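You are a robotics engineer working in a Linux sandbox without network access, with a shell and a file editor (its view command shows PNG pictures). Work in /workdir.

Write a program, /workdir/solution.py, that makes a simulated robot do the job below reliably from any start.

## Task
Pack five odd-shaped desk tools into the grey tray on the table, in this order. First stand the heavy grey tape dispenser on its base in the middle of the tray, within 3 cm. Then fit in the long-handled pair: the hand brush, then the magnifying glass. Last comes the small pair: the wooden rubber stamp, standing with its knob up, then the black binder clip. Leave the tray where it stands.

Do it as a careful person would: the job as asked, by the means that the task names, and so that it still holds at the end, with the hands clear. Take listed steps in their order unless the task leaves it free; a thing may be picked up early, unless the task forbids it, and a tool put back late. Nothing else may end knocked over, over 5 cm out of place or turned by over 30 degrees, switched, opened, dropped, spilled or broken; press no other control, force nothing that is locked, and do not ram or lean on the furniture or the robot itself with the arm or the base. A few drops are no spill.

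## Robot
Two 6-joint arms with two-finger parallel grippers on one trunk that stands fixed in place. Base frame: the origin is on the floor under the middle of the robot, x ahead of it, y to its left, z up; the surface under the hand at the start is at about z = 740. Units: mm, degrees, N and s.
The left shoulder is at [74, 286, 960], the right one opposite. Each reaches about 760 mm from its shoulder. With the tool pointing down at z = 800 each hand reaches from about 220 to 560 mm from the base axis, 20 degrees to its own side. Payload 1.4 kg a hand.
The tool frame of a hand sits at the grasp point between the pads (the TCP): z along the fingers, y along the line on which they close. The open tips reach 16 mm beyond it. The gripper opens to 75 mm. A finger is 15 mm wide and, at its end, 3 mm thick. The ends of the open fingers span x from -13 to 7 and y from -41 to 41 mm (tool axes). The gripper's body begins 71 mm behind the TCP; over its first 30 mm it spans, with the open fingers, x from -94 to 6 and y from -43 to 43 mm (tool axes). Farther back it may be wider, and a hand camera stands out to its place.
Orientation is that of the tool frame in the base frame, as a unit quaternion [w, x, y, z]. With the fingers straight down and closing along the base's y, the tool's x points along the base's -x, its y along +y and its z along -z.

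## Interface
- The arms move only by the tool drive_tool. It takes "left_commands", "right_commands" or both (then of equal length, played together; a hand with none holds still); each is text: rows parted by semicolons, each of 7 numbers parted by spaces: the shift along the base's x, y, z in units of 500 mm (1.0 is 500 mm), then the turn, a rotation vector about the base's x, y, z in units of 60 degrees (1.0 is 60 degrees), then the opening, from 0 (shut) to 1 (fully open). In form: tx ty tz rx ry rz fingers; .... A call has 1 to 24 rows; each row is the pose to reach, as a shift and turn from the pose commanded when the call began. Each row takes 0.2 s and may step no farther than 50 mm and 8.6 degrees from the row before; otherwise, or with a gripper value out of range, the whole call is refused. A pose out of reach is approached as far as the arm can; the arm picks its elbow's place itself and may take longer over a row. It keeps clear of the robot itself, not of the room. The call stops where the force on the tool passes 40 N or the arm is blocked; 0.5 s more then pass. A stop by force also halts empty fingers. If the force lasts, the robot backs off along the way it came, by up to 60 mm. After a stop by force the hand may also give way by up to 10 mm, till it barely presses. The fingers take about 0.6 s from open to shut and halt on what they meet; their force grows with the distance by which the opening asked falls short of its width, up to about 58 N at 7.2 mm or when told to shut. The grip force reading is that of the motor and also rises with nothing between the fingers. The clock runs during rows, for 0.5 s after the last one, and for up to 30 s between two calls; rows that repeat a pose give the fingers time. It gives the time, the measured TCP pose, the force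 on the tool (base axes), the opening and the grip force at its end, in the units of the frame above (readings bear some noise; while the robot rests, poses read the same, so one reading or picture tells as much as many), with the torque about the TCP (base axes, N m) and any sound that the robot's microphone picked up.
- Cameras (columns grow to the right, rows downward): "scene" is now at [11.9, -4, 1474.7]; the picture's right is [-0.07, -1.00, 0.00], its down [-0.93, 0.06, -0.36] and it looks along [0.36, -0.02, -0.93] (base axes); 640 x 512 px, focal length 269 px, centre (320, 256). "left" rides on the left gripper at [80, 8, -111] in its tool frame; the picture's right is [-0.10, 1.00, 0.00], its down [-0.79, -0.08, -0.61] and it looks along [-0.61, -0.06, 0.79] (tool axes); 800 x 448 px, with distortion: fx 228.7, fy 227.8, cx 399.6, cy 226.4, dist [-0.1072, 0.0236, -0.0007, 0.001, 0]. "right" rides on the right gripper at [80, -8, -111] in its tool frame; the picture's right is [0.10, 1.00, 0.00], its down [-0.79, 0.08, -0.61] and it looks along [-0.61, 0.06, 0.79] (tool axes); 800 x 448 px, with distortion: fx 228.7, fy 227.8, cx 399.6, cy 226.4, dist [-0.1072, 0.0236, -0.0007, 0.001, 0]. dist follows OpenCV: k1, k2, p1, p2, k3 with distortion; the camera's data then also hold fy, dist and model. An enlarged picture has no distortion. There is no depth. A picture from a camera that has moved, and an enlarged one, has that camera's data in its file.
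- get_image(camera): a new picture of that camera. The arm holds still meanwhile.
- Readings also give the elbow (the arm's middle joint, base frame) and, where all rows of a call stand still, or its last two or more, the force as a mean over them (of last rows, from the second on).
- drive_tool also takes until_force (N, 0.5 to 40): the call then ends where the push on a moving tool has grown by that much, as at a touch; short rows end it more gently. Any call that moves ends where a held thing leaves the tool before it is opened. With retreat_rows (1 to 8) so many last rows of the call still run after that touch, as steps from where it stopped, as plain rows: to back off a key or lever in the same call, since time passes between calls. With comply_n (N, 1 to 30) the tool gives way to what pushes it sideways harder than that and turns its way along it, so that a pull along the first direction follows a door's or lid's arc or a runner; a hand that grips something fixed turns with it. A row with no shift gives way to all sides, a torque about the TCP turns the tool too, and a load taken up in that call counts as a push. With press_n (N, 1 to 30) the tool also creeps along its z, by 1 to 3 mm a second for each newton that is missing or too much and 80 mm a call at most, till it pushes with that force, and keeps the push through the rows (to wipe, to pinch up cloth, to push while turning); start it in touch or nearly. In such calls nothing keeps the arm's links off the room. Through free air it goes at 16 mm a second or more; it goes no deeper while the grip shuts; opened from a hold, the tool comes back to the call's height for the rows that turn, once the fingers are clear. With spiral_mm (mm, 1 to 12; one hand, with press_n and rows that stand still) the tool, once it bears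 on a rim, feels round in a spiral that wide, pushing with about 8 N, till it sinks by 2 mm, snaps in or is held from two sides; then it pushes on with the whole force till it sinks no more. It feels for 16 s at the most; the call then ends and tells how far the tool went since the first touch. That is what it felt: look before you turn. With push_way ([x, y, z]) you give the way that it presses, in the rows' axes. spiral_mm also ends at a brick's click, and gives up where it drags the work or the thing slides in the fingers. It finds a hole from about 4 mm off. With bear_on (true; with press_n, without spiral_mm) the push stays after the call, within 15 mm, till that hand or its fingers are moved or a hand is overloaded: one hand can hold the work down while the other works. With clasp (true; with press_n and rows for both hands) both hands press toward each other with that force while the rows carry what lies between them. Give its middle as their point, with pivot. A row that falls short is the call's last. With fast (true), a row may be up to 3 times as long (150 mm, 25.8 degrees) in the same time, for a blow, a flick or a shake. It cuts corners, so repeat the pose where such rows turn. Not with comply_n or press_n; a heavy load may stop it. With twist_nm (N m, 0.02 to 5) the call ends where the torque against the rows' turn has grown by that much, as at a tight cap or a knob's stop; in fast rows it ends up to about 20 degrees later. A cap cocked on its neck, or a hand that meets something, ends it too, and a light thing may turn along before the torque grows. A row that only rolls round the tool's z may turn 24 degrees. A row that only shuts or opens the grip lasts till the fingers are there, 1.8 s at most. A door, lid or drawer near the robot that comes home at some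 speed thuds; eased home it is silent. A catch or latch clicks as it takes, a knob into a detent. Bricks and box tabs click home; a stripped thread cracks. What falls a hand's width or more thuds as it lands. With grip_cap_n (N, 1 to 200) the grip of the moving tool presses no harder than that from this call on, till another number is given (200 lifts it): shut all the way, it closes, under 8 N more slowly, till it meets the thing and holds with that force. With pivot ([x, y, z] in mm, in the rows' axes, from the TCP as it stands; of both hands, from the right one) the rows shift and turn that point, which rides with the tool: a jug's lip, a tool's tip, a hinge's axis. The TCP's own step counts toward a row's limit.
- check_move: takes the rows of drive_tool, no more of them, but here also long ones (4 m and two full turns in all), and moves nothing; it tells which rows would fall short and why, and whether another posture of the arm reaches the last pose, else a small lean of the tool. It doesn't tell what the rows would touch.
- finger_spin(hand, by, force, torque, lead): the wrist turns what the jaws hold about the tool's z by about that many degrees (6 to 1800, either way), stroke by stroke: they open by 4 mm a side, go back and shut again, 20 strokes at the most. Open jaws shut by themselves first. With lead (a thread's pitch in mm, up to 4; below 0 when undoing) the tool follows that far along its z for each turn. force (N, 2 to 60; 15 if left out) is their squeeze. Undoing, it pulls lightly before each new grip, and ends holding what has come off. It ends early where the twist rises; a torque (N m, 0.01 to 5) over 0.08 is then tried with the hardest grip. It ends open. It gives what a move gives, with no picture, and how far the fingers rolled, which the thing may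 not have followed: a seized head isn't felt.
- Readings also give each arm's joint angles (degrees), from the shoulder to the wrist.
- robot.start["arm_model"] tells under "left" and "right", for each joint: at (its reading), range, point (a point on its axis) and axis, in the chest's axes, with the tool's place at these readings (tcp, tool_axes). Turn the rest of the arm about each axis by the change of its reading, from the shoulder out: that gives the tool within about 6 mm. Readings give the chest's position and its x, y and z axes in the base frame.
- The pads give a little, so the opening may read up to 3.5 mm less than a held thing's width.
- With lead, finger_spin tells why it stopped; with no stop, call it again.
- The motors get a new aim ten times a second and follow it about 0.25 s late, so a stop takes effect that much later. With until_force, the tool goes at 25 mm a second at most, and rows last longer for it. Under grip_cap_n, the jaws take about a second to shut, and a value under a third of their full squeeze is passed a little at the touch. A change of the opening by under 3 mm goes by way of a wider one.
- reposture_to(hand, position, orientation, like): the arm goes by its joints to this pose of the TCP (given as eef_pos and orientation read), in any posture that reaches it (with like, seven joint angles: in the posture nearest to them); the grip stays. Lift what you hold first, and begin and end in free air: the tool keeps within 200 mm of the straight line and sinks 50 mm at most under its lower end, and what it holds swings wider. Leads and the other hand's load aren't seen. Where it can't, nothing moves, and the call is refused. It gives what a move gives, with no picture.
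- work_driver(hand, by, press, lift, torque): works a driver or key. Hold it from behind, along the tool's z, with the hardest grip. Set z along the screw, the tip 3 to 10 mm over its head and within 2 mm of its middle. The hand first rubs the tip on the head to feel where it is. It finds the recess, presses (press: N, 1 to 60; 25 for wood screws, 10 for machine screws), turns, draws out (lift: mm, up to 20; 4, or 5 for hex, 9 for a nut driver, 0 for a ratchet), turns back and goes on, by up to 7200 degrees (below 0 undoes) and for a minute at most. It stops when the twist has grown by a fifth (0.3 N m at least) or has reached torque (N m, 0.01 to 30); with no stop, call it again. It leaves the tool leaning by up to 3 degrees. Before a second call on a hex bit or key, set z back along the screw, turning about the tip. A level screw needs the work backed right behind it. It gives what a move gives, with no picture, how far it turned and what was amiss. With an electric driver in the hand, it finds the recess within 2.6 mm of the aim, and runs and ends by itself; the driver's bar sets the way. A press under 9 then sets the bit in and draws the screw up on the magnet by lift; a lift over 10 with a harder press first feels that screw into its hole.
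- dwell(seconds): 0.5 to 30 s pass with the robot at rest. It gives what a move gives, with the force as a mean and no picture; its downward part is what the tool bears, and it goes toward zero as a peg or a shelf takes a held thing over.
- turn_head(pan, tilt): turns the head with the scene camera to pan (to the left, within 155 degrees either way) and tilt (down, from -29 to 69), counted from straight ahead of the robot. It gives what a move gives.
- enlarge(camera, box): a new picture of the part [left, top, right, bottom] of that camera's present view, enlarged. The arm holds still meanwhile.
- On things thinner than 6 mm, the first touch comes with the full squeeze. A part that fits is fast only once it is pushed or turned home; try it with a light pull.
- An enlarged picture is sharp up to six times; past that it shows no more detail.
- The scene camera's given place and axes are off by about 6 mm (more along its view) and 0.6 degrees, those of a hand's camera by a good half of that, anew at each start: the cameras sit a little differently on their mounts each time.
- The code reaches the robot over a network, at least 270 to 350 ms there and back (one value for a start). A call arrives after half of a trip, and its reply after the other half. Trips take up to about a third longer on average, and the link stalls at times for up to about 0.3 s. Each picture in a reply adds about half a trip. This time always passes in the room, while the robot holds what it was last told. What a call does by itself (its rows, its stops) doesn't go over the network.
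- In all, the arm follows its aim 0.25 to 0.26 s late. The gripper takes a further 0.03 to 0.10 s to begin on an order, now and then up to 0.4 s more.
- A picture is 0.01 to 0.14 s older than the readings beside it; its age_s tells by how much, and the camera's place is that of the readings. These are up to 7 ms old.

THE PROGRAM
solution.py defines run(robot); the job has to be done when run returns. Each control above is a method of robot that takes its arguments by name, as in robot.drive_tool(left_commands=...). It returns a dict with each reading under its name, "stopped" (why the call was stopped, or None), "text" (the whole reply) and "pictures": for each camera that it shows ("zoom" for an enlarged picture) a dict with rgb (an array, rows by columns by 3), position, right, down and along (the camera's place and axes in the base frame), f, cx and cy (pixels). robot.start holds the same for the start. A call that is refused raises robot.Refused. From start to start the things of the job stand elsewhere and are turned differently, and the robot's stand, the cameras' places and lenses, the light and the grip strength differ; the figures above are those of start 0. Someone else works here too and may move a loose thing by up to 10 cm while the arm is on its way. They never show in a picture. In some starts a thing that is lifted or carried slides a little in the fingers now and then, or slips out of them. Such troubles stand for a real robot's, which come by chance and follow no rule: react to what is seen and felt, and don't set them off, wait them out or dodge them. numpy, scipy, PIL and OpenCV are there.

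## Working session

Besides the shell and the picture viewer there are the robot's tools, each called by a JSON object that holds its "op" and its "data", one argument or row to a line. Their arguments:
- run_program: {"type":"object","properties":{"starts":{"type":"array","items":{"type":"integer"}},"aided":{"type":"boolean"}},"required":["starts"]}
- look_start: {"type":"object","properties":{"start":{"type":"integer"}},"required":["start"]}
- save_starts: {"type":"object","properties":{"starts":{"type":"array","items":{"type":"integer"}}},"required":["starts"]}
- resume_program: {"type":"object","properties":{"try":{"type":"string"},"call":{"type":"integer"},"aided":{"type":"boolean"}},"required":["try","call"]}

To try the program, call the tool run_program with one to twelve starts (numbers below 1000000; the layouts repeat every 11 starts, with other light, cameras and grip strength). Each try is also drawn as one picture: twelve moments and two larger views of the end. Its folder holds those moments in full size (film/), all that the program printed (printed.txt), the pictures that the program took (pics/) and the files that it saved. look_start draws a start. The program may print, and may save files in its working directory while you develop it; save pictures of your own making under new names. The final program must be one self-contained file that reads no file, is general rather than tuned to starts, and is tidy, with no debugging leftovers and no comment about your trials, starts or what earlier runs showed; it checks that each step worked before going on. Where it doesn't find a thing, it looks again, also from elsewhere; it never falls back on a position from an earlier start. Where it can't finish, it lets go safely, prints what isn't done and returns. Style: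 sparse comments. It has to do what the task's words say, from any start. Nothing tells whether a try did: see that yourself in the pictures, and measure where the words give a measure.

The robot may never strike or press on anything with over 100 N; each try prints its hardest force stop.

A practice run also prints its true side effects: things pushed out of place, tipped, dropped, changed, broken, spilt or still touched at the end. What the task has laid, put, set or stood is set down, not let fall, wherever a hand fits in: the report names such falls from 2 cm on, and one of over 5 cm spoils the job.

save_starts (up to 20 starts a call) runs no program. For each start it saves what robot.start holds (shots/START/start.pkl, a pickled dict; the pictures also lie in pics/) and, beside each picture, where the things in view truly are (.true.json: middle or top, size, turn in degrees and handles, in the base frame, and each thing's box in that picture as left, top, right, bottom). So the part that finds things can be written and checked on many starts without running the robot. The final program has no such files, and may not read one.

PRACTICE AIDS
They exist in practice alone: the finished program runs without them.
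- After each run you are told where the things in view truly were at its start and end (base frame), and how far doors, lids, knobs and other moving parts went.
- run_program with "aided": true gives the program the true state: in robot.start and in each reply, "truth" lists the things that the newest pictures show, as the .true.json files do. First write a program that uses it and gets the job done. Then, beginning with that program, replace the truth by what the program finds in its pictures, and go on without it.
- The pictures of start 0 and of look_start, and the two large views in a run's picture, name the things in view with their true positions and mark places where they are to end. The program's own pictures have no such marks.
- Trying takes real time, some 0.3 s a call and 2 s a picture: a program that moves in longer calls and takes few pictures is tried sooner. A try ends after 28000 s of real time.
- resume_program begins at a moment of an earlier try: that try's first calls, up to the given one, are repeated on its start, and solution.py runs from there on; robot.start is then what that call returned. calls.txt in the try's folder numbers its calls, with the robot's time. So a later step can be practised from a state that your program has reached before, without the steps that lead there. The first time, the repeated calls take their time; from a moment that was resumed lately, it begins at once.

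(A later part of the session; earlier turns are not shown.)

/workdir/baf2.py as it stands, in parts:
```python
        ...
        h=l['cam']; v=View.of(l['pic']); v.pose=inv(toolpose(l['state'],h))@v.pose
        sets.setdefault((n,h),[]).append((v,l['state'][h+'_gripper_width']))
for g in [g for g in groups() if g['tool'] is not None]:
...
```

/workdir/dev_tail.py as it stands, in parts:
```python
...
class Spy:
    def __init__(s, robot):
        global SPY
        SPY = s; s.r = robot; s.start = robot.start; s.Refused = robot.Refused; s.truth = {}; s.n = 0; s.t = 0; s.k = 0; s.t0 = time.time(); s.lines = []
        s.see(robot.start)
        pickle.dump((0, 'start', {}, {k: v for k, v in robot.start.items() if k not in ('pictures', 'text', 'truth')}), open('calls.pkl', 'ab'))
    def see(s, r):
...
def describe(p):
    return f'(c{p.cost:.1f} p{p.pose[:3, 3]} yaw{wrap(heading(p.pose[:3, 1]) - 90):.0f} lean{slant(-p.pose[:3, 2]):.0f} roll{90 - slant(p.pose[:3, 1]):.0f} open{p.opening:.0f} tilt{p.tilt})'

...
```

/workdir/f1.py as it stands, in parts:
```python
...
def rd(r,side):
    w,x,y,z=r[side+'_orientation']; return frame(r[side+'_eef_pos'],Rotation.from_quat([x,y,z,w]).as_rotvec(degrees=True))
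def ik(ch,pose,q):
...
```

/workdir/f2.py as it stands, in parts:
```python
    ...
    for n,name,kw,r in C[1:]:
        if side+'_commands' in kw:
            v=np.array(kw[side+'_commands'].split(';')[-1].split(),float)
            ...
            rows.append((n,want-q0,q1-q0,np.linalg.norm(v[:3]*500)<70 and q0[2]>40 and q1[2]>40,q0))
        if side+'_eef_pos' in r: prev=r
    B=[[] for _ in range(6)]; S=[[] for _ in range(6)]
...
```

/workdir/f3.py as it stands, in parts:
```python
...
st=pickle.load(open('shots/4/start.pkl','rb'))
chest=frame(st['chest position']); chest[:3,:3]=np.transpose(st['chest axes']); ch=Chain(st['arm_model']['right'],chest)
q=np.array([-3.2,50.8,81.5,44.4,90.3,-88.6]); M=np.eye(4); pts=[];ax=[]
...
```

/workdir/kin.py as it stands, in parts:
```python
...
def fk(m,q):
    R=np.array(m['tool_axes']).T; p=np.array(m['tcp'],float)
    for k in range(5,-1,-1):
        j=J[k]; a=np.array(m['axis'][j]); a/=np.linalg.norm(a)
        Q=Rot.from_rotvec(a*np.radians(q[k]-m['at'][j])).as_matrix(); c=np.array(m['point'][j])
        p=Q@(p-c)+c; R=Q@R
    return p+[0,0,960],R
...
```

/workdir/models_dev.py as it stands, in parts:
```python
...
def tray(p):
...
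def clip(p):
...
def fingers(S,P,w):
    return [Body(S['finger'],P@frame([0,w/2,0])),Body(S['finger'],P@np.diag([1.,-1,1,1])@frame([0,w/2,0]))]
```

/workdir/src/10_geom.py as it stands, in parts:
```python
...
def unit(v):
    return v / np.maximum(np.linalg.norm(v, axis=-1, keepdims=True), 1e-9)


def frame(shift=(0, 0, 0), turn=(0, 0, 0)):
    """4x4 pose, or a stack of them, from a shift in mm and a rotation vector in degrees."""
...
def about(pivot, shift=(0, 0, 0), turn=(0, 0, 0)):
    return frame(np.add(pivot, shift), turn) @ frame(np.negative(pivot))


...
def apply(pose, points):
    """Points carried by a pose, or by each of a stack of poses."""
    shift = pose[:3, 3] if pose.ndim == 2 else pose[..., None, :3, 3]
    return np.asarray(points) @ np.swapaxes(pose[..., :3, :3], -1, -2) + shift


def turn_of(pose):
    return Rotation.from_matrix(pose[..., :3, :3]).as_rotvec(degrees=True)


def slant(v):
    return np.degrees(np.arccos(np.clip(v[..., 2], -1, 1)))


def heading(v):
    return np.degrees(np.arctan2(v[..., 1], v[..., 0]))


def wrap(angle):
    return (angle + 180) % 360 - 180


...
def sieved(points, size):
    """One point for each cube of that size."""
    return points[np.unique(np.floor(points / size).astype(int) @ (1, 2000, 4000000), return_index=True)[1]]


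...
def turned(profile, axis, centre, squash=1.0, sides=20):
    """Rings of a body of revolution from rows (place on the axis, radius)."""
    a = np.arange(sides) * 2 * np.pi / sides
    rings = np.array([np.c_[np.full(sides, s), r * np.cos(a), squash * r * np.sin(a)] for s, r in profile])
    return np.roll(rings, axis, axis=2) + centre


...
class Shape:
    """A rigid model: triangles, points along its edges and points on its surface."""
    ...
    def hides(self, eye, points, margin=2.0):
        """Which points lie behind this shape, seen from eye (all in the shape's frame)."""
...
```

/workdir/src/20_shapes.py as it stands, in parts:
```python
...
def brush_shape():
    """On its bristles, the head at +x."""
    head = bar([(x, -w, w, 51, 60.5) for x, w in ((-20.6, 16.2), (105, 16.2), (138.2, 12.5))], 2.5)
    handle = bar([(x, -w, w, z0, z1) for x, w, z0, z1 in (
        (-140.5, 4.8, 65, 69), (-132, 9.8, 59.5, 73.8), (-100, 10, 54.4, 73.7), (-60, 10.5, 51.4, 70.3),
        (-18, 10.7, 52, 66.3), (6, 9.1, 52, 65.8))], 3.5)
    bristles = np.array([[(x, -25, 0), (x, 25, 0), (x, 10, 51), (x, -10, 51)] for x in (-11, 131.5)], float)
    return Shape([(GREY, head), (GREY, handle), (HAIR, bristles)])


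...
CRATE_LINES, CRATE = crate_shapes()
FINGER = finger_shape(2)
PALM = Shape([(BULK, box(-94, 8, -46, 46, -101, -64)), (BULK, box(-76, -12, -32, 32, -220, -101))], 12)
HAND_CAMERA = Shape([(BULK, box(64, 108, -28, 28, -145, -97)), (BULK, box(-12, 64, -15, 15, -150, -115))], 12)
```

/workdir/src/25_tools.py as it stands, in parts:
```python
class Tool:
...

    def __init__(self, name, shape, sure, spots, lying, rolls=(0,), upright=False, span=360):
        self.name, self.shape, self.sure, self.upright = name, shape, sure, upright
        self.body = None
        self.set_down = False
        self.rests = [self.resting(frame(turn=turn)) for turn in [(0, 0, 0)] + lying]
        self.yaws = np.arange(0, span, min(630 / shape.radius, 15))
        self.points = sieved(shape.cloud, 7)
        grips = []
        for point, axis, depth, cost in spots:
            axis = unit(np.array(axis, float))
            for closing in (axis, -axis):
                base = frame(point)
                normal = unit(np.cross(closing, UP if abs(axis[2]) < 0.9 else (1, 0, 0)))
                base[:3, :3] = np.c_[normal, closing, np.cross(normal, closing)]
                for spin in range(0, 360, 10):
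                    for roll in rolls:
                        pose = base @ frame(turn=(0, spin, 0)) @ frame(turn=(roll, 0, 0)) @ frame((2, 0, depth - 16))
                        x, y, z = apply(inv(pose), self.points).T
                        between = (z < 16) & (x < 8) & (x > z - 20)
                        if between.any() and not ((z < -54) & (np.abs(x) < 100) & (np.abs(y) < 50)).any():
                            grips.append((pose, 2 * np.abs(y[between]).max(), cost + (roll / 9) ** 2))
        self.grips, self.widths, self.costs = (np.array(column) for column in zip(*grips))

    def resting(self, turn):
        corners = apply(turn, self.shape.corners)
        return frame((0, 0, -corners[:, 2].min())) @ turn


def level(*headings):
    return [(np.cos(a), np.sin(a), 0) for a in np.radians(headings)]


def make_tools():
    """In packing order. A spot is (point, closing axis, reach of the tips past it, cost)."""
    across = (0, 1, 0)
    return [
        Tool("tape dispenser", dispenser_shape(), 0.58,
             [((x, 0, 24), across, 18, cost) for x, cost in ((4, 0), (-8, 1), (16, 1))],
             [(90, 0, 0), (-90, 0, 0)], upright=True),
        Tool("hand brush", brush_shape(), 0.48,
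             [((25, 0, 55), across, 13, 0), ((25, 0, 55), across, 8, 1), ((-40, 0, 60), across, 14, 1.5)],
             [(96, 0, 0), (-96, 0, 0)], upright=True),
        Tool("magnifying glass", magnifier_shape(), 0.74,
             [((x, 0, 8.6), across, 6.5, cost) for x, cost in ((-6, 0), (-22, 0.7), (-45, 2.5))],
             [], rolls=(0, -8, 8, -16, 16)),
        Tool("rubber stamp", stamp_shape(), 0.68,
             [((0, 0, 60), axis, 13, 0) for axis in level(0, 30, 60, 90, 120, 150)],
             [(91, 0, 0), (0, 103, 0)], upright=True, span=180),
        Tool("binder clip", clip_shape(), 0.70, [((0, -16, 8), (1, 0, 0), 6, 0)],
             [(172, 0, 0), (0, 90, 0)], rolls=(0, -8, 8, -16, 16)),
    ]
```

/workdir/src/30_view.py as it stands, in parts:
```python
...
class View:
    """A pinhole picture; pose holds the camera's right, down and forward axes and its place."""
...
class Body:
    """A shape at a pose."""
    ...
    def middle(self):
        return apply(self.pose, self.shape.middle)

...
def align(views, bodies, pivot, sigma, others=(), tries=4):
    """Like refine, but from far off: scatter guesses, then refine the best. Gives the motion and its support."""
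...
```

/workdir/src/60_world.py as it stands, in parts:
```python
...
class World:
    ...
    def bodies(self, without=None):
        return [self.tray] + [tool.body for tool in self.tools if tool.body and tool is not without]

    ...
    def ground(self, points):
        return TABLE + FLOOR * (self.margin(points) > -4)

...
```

View /workdir/v/a.png

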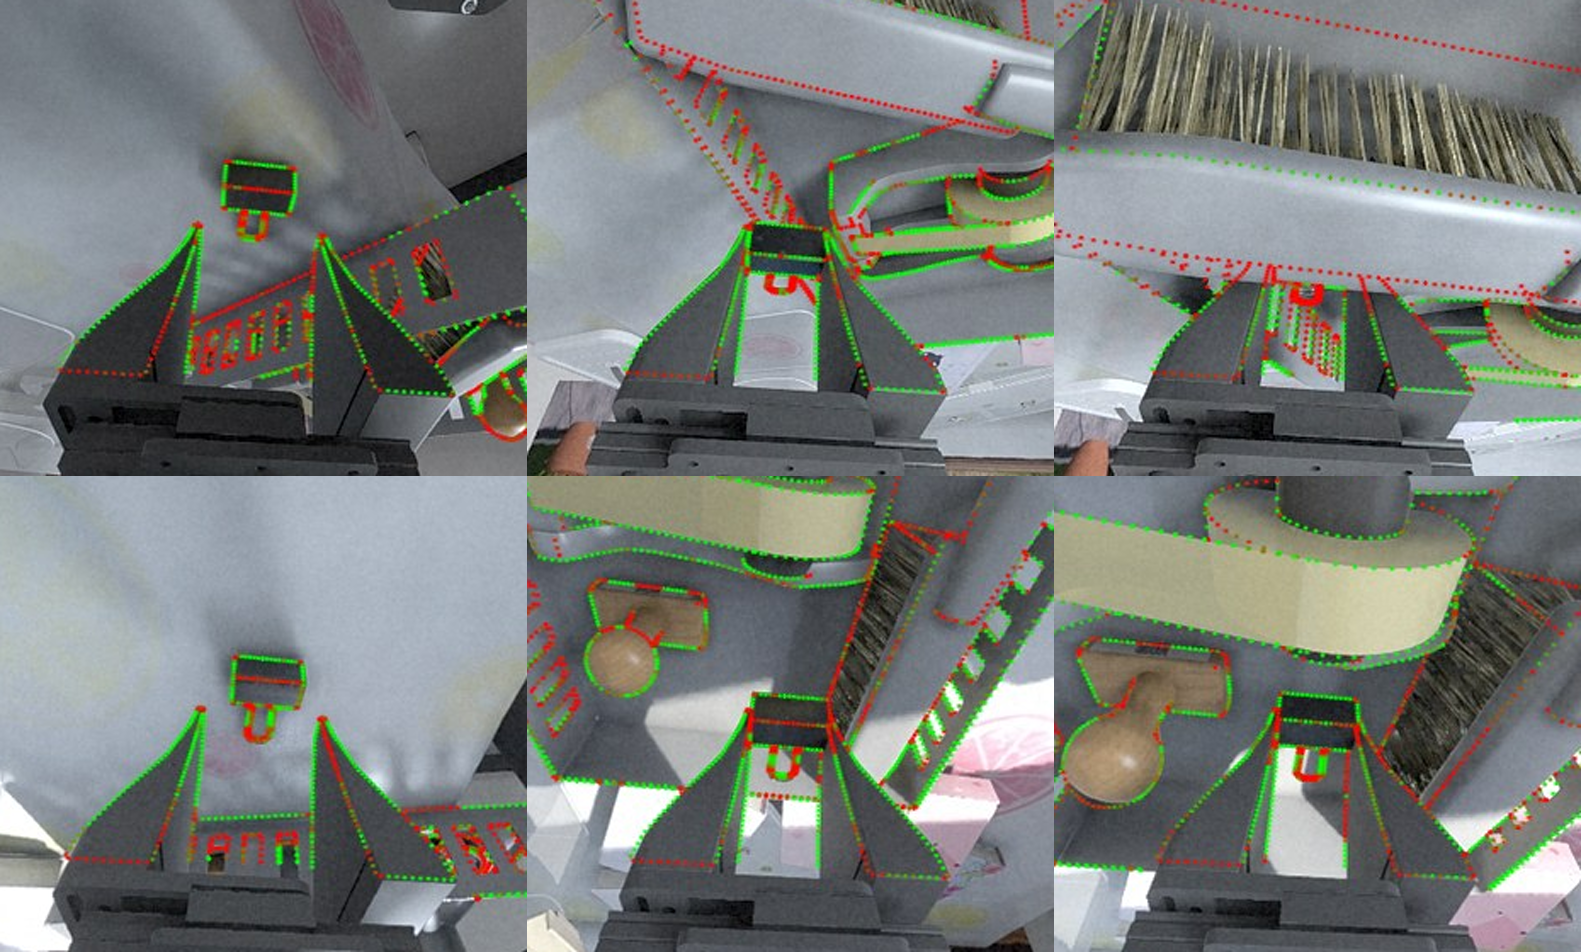

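```bash
cd /workdir && cp -r src src_v1 && cat > src/50_arm.py <<'E'


# ---------------------------------------------------------------- the arms

OPEN = 75.0
DOWN = frame(turn=(0, 180, 0))
FRICTION = np.array([0.2, 0.65, 0.38, 0.3, 0.3, 0.26])  # degrees by which each joint trails its aim


class Trouble(Exception):
    """A step didn't work; the hand has to clear away and the table be looked at again."""


class Chain:
    """An arm's kinematics, for stacks of poses."""

    def __init__(self, model, chest):
        live = [j for j, axis in enumerate(model["axis"]) if np.any(axis)]
        self.axes = unit(np.array(model["axis"], float)[live] @ chest[:3, :3].T)
        self.points = apply(chest, np.array(model["point"])[live])
        self.at = np.array(model["at"])[live]
        self.low, self.high = np.array(model["range"], float)[live].T
        self.low[2] = 24  # the elbow stays bent
        tool = frame(model["tcp"])
        tool[:3, :3] = np.transpose(model["tool_axes"])
        self.tool = chest @ tool

    def bearing(self, poses):
        return heading(poses[..., :3, 3] - self.points[0])

    def forward(self, angles):
        motion, axes, points = np.tile(np.eye(4), (len(angles), 1, 1)), [], []
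        for axis, point, turn in zip(self.axes, self.points, (angles - self.at).T):
            axes.append(motion[:, :3, :3] @ axis)
            points.append(motion[:, :3, :3] @ point + motion[:, :3, 3])
            motion = motion @ about(point, turn=turn[:, None] * axis)
        poses, axes, points = motion @ self.tool, np.stack(axes, 1), np.stack(points, 1)
        return poses, np.concatenate([np.radians(np.cross(axes, poses[:, None, :3, 3] - points)), 3 * axes], 2)

    def solve(self, poses):
        """Joint angles for each pose, and by how much they miss it."""
        angles = np.tile([0.0, 30, 90, 60, 90, 0], (len(poses), 1))
        angles[:, 0] = self.at[0] + self.axes[0, 2] * (self.bearing(poses) - self.bearing(self.tool))
        for _ in range(12):
            now, jacobian = self.forward(angles)
            miss = np.c_[poses[:, :3, 3] - now[:, :3, 3], 3 * turn_of(poses[:, :3, :3] @ np.swapaxes(now[:, :3, :3], 1, 2))]
            step = np.linalg.solve(jacobian @ np.swapaxes(jacobian, 1, 2) + 0.05 * np.eye(6), jacobian @ miss[..., None])[..., 0]
            step /= np.maximum(np.abs(step).max(1, keepdims=True) / 35, 1)
            angles = np.clip(angles + step, self.low - 1, self.high + 1)
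        return angles, np.linalg.norm(miss, axis=1)

    def slack(self, poses):
        """Degrees left to the nearest joint limit at each pose; negative where it is out of reach."""
        angles, miss = self.solve(poses)
        return np.where(miss < 2, np.minimum(angles - self.low, self.high - angles).min(1), -1 - miss)

    def wrist(self, poses):
        """The frame of the wrist's motor, which sticks out away from the shoulder."""
        centre, along = apply(poses, [(-44, 0, -166)])[..., 0, :], poses[..., :3, 2]
        out = unit(np.cross(along, np.cross(centre - self.points[0], UP)))
        frames = frame(centre)
        frames[..., :3, :3] = np.stack([out, np.cross(along, out), along], -1)
        return frames


class Arm:
    """One hand. pose is where the pictures say it is; read is where its motors say it is."""

    def __init__(self, robot, side):
        self.robot, self.side = robot, side
        start = robot.start
        chest = frame(start["chest position"])
        chest[:3, :3] = np.transpose(start["chest axes"])
        self.chain = Chain(start["arm_model"][side], chest)
        self.park = frame(self.chain.points[0] * (1, 1, 0) + (140, 220 if side == "left" else -220, TABLE + 220)) @ DOWN
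        self.shift, self.turn = np.zeros(3), np.zeros(3)
        self.opening = OPEN
        self.held, self.grip = None, 0.0
        self.way_out = 0.0
        self.note(start)
        self.mount = self.drawn_mount = inv(self.read) @ View.of(start["pictures"][side]).pose
        self.aim, self.lag, self.own_sag = self.angles, np.zeros(6), np.zeros(6)

    def note(self, reply):
        w, x, y, z = reply[self.side + "_orientation"]
        self.read = frame(reply[self.side + "_eef_pos"], Rotation.from_quat([x, y, z, w]).as_rotvec(degrees=True))
        self.width = reply[self.side + "_gripper_width"]

    @property
    def angles(self):
        return self.chain.solve(self.read[None])[0][0]

    @property
    def sag(self):
        """By how much the joints fall short of their aim beyond their friction."""
        return self.aim - self.angles - self.lag

    @property
    def pose(self):
        return self.offset(self.read, 1)

    def offset(self, poses, sign):
        """Poses with the hand's error added or taken off; its tilt swings round with the arm."""
        swing = frame(turn=np.multiply.outer(self.chain.bearing(poses), UP))[..., :3, :3]
        return about(poses[..., :3, 3], sign * self.shift, sign * swing @ self.turn) @ poses

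    def locate(self, pose):
        self.shift = pose[:3, 3] - self.read[:3, 3]
        self.turn = apply(frame(turn=-self.chain.bearing(self.read) * UP), turn_of(pose @ inv(self.read)))

    def slack(self, poses):
        return self.chain.slack(self.offset(poses, -1))

    def miss(self, goal):
        return np.linalg.norm(goal[:3, 3] - self.pose[:3, 3]) + 0.7 * np.linalg.norm(turn_of(goal @ inv(self.pose)))

    def parts(self, pose):
        jaw = frame((0, self.width / 2, 0))
        return [Body(FINGER, pose @ jaw), Body(FINGER, pose @ MIRROR @ jaw), Body(PALM, pose)]

    def picture(self, box=(0, 0, 800, 448)):
        """A view in the tool's frame."""
        view = View.of(self.robot.enlarge(camera=self.side, box=list(box))["pictures"]["zoom"])
        self.read = view.pose @ inv(self.drawn_mount)
        return view.at(self.mount)

    def calibrate(self):
        """Find how the camera sits on the hand from where it sees the fingers."""
        view = self.picture((200, 112, 600, 336)).at(self.drawn_mount)
        *fingers, palm = self.parts(np.eye(4))
        state, share = align([view], fingers, view.eye, np.array([3.2, 2.2, 2.2, 0.2, 0.2, 0.2]), [palm])
        log("mount", self.side, state, share)  # DEV
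        if share > 0.25:
            self.mount = inv(about(view.eye, state[:3], state[3:])) @ view.pose

    def way(self, start, goal, pace=40.0):
        """Poses from start to goal, turning the wrist through the middle of its range."""
        yaws = [self.chain.bearing(p) + wrap(heading(p[:3, 1]) - 90 - self.chain.bearing(p)) for p in (start, goal)]
        tilts = [frame(turn=-yaw * UP) @ frame(turn=turn_of(p)) for yaw, p in zip(yaws, (start, goal))]
        shift, tilt = goal[:3, 3] - start[:3, 3], turn_of(tilts[1] @ inv(tilts[0]))
        angle = abs(yaws[1] - yaws[0]) + np.linalg.norm(tilt)
        count = int(max(np.linalg.norm(shift) / pace, angle / min(pace / 4, 7.5))) + 1
        share = np.arange(1, count + 1)[:, None] / count
        return frame(start[:3, 3] + share * shift, (yaws[0] + share * (yaws[1] - yaws[0])) * UP) @ frame(turn=share * tilt) @ tilts[0]

    def send(self, aims):
        """Command these joint angles one after the other."""
        aims = np.vstack([self.aim, np.clip(aims, self.chain.low + 1, self.chain.high - 1)])
        poses = self.chain.forward(aims)[0]
        counts = np.maximum(np.linalg.norm(np.diff(poses[:, :3, 3], axis=0), axis=1) / 47,
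                            np.linalg.norm(turn_of(poses[1:] @ inv(poses[:-1])), axis=1) / 8.2).astype(int) + 1
        aims = np.vstack([np.linspace(a, b, n + 1)[1:] for a, b, n in zip(aims, aims[1:], counts)])
        for part in np.array_split(aims, (len(aims) + 23) // 24):
            before, *poses = self.chain.forward(np.vstack([self.aim, part]))[0]
            rows = [(*(p[:3, 3] - before[:3, 3]) / 500, *turn_of(p @ inv(before)) / 60, self.opening / OPEN) for p in poses]
            try:
                reply = self.robot.drive_tool(**{self.side + "_commands": "; ".join(" ".join(f"{v:.5f}" for v in row) for row in rows)})
            except self.robot.Refused as refusal:
                raise Trouble(f"a move of the {self.side} hand was refused: {refusal}")
            self.note(reply)
            self.aim = part[-1]
            halt = reply["stopped"] or next((key for key in reply if "out of reach" in key), None)
            if halt:
                self.aim, self.lag = self.angles, np.zeros(6)
            if self.held and (self.width < self.grip - 7 or "left the tool" in (halt or "")):
                self.held = None
                raise Trouble(f"the {self.side} hand has lost what it held")
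            if halt:
                raise Trouble(f"the {self.side} hand didn't finish its move: {halt}")

    def move(self, *goals, pace=40.0):
        """Go through these poses, each joint's aim leading by its friction and its present sag."""
        ends = [self.read] + [self.offset(goal, -1) for goal in goals]
        path = np.concatenate([self.way(a, b, pace) for a, b in zip(ends, ends[1:])])
        sag, last, aims = self.sag, self.angles, []
        for angles in self.chain.solve(path)[0]:
            moving = np.abs(angles - last) > 0.06
            self.lag = np.where(moving, np.sign(angles - last) * FRICTION, self.lag)
            last = np.where(moving, angles, last)
            aims.append(angles + sag + self.lag)
        self.send(aims)
        log("move", self.side[0], goals[-1][:3, 3], "left", goals[-1][:3, 3] - self.pose[:3, 3], turn_of(goals[-1] @ inv(self.pose)), "sag", self.sag)  # DEV

    def reach(self, goal, within=2.0, tries=3, pace=15.0):
        """Move, then work off what is missing, unless something is in the way. Gives the miss."""
        miss = self.miss(goal)
        for _ in range(tries):
            if miss < within:
                break
            self.move(goal, pace=pace)
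            before, miss = miss, self.miss(goal)
            if miss > max(0.7 * before, 6):
                break
        return miss

    def relax(self):
        """Stop pushing and carrying, so that the hand doesn't spring when it comes free."""
        self.lag = np.zeros(6)
        self.send(np.linspace(self.aim, self.angles + self.own_sag, 4)[1:])

    def jaws(self, opening):
        self.opening = float(np.clip(opening, 0, OPEN))
        self.send([self.aim] * 3)
E
python - <<'E'
p='src/20_shapes.py'; s=open(p).read()
s=s.replace("""    return Shape([(GREY, head), (GREY, handle), (HAIR, bristles)])
""","""    shape = Shape([(GREY, head), (GREY, handle), (HAIR, bristles)])
    shape.cloud[:, 1] = shape.cloud[:, 1].clip(-18, 18)  # the outer bristles give way
    return shape
""")
s+="""WRIST = Shape([(BULK, turned([(30, 32), (92, 32)], 0, (0, 0, 0), sides=12))], 12)
MIRROR = np.diag([1, -1, 1, 1])
"""
open(p,'w').write(s)
p='src/25_tools.py'; s=open(p).read()
s=s.replace("""rolls=(0,), upright=False, span=360):
        self.name, self.shape, self.sure, self.upright = name, shape, sure, upright
        self.body = None
        self.set_down = False
""","""rolls=(0,), play=3.0, upright=False, span=360):
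        self.name, self.shape, self.sure, self.upright = name, shape, sure, upright
        self.play = np.array([4, 1, 4, play, 7, play])  # how far off it may sit in the fingers
        self.body = self.home = None
        self.set_down = False
        self.mirages = []
""")
s=s.replace("""             [((x, 0, 24), across, 18, cost) for x, cost in ((4, 0), (-8, 1), (16, 1))],
             [(90, 0, 0), (-90, 0, 0)], upright=True),""","""             [((x, 0, z), across, depth, cost) for x, z, depth, cost in
              ((4, 24, 18, 0), (-8, 24, 18, 1), (16, 24, 18, 1), (16, 34, 10, 1.5), (22, 38, 9, 3))],
             [(90, 0, 0), (-90, 0, 0)], play=0.5, upright=True),""")
s=s.replace("""((-40, 0, 60), across, 14, 1.5)],
             [(96, 0, 0), (-96, 0, 0)], upright=True),""","""((-40, 0, 60), across, 14, 1),
              ((-35, 0, 60), UP, 8, 1)],
             [(96, 0, 0), (-96, 0, 0)], play=0.5),""")
s=s.replace("""    def resting(self, turn):
        corners = apply(turn, self.shape.corners)
        return frame((0, 0, -corners[:, 2].min())) @ turn
""","""    def resting(self, turn):
        corners = apply(turn, self.shape.corners)
        return frame((0, 0, -corners[:, 2].min())) @ turn

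    def rest_like(self, pose):
        \"\"\"The way of lying that comes nearest to this pose.\"\"\"
        return max(self.rests, key=lambda rest: rest[2, :3] @ pose[2, :3])

    def distrust(self, hold):
        \"\"\"Make grips like this one cost more.\"\"\"
        apart = inv(hold) @ self.grips
        self.costs += 1.5 * ((np.linalg.norm(apart[:, :3, 3], axis=1) < 9) & (np.linalg.norm(turn_of(apart), axis=1) < 14))
""")
s=s.replace("cost + (roll / 9) ** 2","cost + (roll / 7) ** 2")
open(p,'w').write(s)
E
cat > src/70_plan.py <<'E'


# ---------------------------------------------------------------- planning

HOVER = 100.0
HEIGHTS = np.array([0, 14, 32, 54, 77, HOVER])
JAW_POINTS = np.vstack([sieved(FINGER.cloud, 8), FINGER.edge[FINGER.edge[:, 2] > -20][::2]])
PALM_POINTS = sieved(np.vstack([PALM.cloud, HAND_CAMERA.cloud]), 15)
PALM_POINTS = PALM_POINTS[PALM_POINTS[:, 2] > -170]
WRIST_POINTS = sieved(WRIST.cloud[WRIST.cloud[:, 2] > -5], 12)
Plan = namedtuple("Plan", "cost pose opening tilt")


class Room:
    """Distance from the things on the table, on a grid."""

    ORIGIN, CELL, SIZE, FAR = np.array([100.0, -700.0, TABLE]), np.array([2.0, 2.0, 4.0]), (380, 700, 50), 28

    def __init__(self, world, without=None):
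        self.world = world
        solid = np.zeros(self.SIZE, bool)
        for body in world.bodies(without):
            points = apply(body.pose, body.shape.cloud)
            solid[self.cells(points[points[:, 2] > TABLE + 5])] = True
        solid = np.logical_or.accumulate(solid[..., ::-1], 2)[..., ::-1].copy()
        if world.crate:
            solid[self.cells(apply(world.crate.pose, CRATE.cloud))] = True
        flat = np.array([np.uint16((2 * np.minimum(cv2.distanceTransform(np.uint8(~layer), cv2.DIST_L2, 5), self.FAR / 2)) ** 2)
                         for layer in np.moveaxis(solid, 2, 0)])
        near = flat.copy()
        for k in range(1, self.FAR // 4):
            np.minimum(near[k:], flat[:-k] + (4 * k) ** 2, out=near[k:])
            np.minimum(near[:-k], flat[k:] + (4 * k) ** 2, out=near[:-k])
        self.squares = np.moveaxis(near, 0, 2)

    def cells(self, points):
        index = np.clip((points - self.ORIGIN) / self.CELL, 0, np.subtract(self.SIZE, 1)).astype(int)
        return index[..., 0], index[..., 1], index[..., 2]

    def gap(self, poses, points):
        stack = poses.reshape(-1, 4, 4)
        least = [self.squares[self.cells(apply(stack[i:i + 200], points))].min(1) for i in range(0, len(stack), 200)]
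        return np.sqrt(np.concatenate(least).astype(float)).reshape(poses.shape[:-2])

    def hand_gap(self, arm, poses, openings):
        jaw = frame(np.multiply.outer(openings, (0, 0.5, 0)))
        return np.minimum.reduce([self.gap(poses @ jaw, JAW_POINTS), self.gap(poses @ MIRROR @ jaw, JAW_POINTS),
                                  self.gap(poses, PALM_POINTS), self.gap(arm.chain.wrist(poses), WRIST_POINTS)])

    def height(self, arm, poses, openings):
        """Of the hand's lowest corner over the table or the tray's floor."""
        jaw = frame(np.multiply.outer(openings, (0, 0.5, 0)))
        corners = [apply(poses @ jaw, FINGER.corners), apply(poses @ MIRROR @ jaw, FINGER.corners),
                   apply(poses, HAND_CAMERA.corners) - 8 * UP, apply(arm.chain.wrist(poses), WRIST.corners) - 15 * UP]
        return np.concatenate(corners, -2)[..., 2].min(-1) - self.world.ground(poses[..., :3, 3])


def raised(poses, height, tilt=0.0):
    """The poses on the way in from above; with tilt, the way slopes sideways to pass under something."""
    axis = unit(np.cross(poses[..., :3, 1], UP)) * tilt
    return about(poses[..., :3, 3], height * frame(turn=axis)[..., :3, 2], axis * min(height / 30, 1)) @ poses


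def rate(arm, room, poses, widths, costs, tilts=(0,), count=300):
    """For tool poses at which to take or leave something: a plan for each that is in reach and has room."""
    lean = slant(-poses[:, :3, 2])
    wrist = np.abs(wrap(heading(poses[:, :3, 1]) - 90 - arm.chain.bearing(poses)))
    costs = costs + (lean / 22) ** 2
    index = np.flatnonzero((lean < 56) & (np.abs(poses[:, 2, 1]) < 0.42) & (wrist < 130) & (widths < OPEN - 8))
    index = index[np.argsort(costs[index])[:12 * count]]
    plans = {}
    for tilt in tilts if len(index) else ():
        slack = np.minimum(arm.slack(poses[index]), arm.slack(raised(poses[index], HOVER, tilt)) + 1)
        price = costs[index] + 6 * np.exp(-np.maximum(slack, 0) / 6) + abs(tilt) / 12
        order = np.argsort(np.where(slack > 3, price, np.inf))[:min(count, (slack > 3).sum())]
        chosen, price = index[order], price[order]
        for spare, risk in ((13, 0), (9, 0.3), (6, 1), (4, 2.5)) if len(order) else ():
            openings = np.minimum(widths[chosen] + 2 * spare, OPEN)
            lift = np.maximum(1 - room.height(arm, poses[chosen], openings), 0)
            ends = frame(lift[:, None] * UP) @ poses[chosen]
            gap = room.hand_gap(arm, np.array([raised(ends, h, tilt) for h in HEIGHTS]), openings).min(0)
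            total = price + risk + (lift / 2.5) ** 2 + 12 * np.exp(-gap / 4.5)
            for k in np.flatnonzero((gap > 0) & (lift < 6)):
                if chosen[k] not in plans or total[k] < plans[chosen[k]].cost:
                    plans[chosen[k]] = Plan(total[k], ends[k], openings[k], tilt)
    return plans


def slots(world, room, tool, rest):
    """Poses in the tray for a tool that lies as rest, and their costs."""
    if tool is world.tools[0]:
        # A little off the middle, to leave the brush a lane on its own side.
        brush = world.tools[1].body
        side = np.sign(apply(inv(world.tray.pose), brush.middle)[1]) if brush else 1
        places = [(x, -side * y) for x, y in ((3, 17), (-3, 17), (3, 8))]
        local = frame([(*place, FLOOR) for place in places for _ in "ab"], [(0, 0, 90), (0, 0, -90)] * len(places))
        poses = world.tray.pose @ local
        return poses, np.repeat([0, 0.5, 4], 2) + 12 * np.exp(-room.gap(poses, tool.points) / 4)
    outline = sieved(apply(rest, tool.shape.cloud) * (1, 1, 0), 6) + 2 * UP
    grid = np.stack(np.meshgrid(np.arange(-150, 151, 3), np.arange(-108, 109, 3), [FLOOR]), -1).reshape(-1, 3)
    patch = np.floor(grid[:, :2] / 45 + 0.5) @ (1, 100)
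    hull = outline[ConvexHull(outline[:, :2]).vertices]
    poses, costs = [], []
    for yaw in range(0, 360, 5 if tool.shape.radius > 90 else 15):
        flat = apply(frame(turn=yaw * UP), hull)[:, :2]
        gap = np.minimum(INSIDE - (grid[:, :2] + flat.max(0)), INSIDE - (4, 0) + (grid[:, :2] + flat.min(0))).min(1)
        keep = np.flatnonzero(gap > 1)
        if len(keep):
            tried = world.tray.pose @ frame(grid[keep], yaw * UP)
            gap = np.minimum(gap[keep], room.gap(tried, outline))
            for label in np.unique(patch[keep]):
                best = np.argmax(np.where(patch[keep] == label, gap, -1))
                if gap[best] > 1:
                    poses.append(tried[best] @ rest)
                    costs.append(12 * np.exp(-gap[best] / 6))
    poses, costs = np.array(poses).reshape(-1, 4, 4), np.array(costs)
    if len(poses):
        middles = apply(poses, tool.shape.middle[None])[:, 0]
        costs += 1.5 * np.any([body.hides(world.head.eye, middles - 4 * UP) for body in world.bodies(tool)], 0)
    order = np.argsort(costs)[:200]
    return poses[order], costs[order]


def spots(world, room, tool, rest):
    """Poses on the table where a tool may wait, and their costs: the places where tools were found."""
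    homes = [(*other.home[:2], TABLE) for other in world.tools if other.home is not None]
    poses = np.array([frame(home, yaw * UP) @ rest for home in homes for yaw in range(0, 360, 15)])
    gap = room.gap(poses, tool.points)
    ends = apply(inv(world.tray.pose) @ poses, tool.points)[..., 0]
    keep = (gap > 4) & (ends.min(1) > -95 - tool.shape.radius / 2) & (ends.max(1) < 190)
    return poses[keep], 12 * np.exp(-gap[keep] / 10)


def twist(arm, poses, others):
    """The cost of turning the wrist between two stacks of poses."""
    turns = [wrap(heading(p[..., :3, 1]) - 90 - arm.chain.bearing(p)) for p in (poses, others)]
    return np.abs(turns[0] - turns[1]) / 150


def plan_transfer(arms, room, tool, places, place_costs):
    """The arm, the grasp and the place that cost least together."""
    best = None
    for arm in arms if len(places) else ():
        grasps = rate(arm, room, tool.body.pose @ tool.grips, tool.widths, tool.costs, (0, -8, 8, -15, 15), 80)
        grips = sorted(grasps, key=lambda g: grasps[g].cost)[:50]
        if not grips:
            continue
        starts = np.array([grasps[g].pose for g in grips])
        poses = places[:, None] @ inv(tool.body.pose) @ starts
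        costs = np.add.outer(place_costs, [grasps[g].cost for g in grips]) + twist(arm, poses, starts)
        ends = rate(arm, room, poses.reshape(-1, 4, 4), np.tile(tool.widths[grips], len(places)), costs.ravel(), count=400)
        if ends:
            k = min(ends, key=lambda k: ends[k].cost)
            if not best or ends[k].cost < best[0]:
                grip = grips[k % len(grips)]
                best = ends[k].cost, arm, grasps[grip], tool.widths[grip], places[k // len(grips)]
                log("option", arm.side, describe(grasps[grip]), describe(ends[k]))  # DEV
    return best


def route(arm, room, goal):
    """Poses to pass on the way to goal: straight if there is room, else higher up or nearer the robot."""
    start, options = arm.pose, []
    for back, up in ((0, 0), (0, 30), (40, 30), (0, 70), (60, 70), (110, 70)):
        stops = [frame((-back, 0, up)) @ pose for pose in (start, goal)] * bool(up) + [goal]
        path = np.concatenate([arm.way(a, b, 15) for a, b in zip([start] + stops, stops)])
        gap = room.hand_gap(arm, path, np.full(len(path), arm.width if arm.held else max(arm.opening, arm.width)))
        if arm.held:
            gap = np.minimum(gap, room.gap(path @ arm.held.pose, sieved(arm.held.shape.cloud, 8)))
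        overreach = min(max(-arm.slack(path).min(), 0), 30)
        options.append((min(gap.min() - min(gap[0], gap[-1], 16), 0) - overreach / 2 - (up + back) / 60, stops))
        if options[-1][0] > -1.5:
            break
    log("route", [round(o[0], 1) for o in options])  # DEV
    return max(options, key=lambda option: option[0])[1]
E
```

```text
(no output)
```

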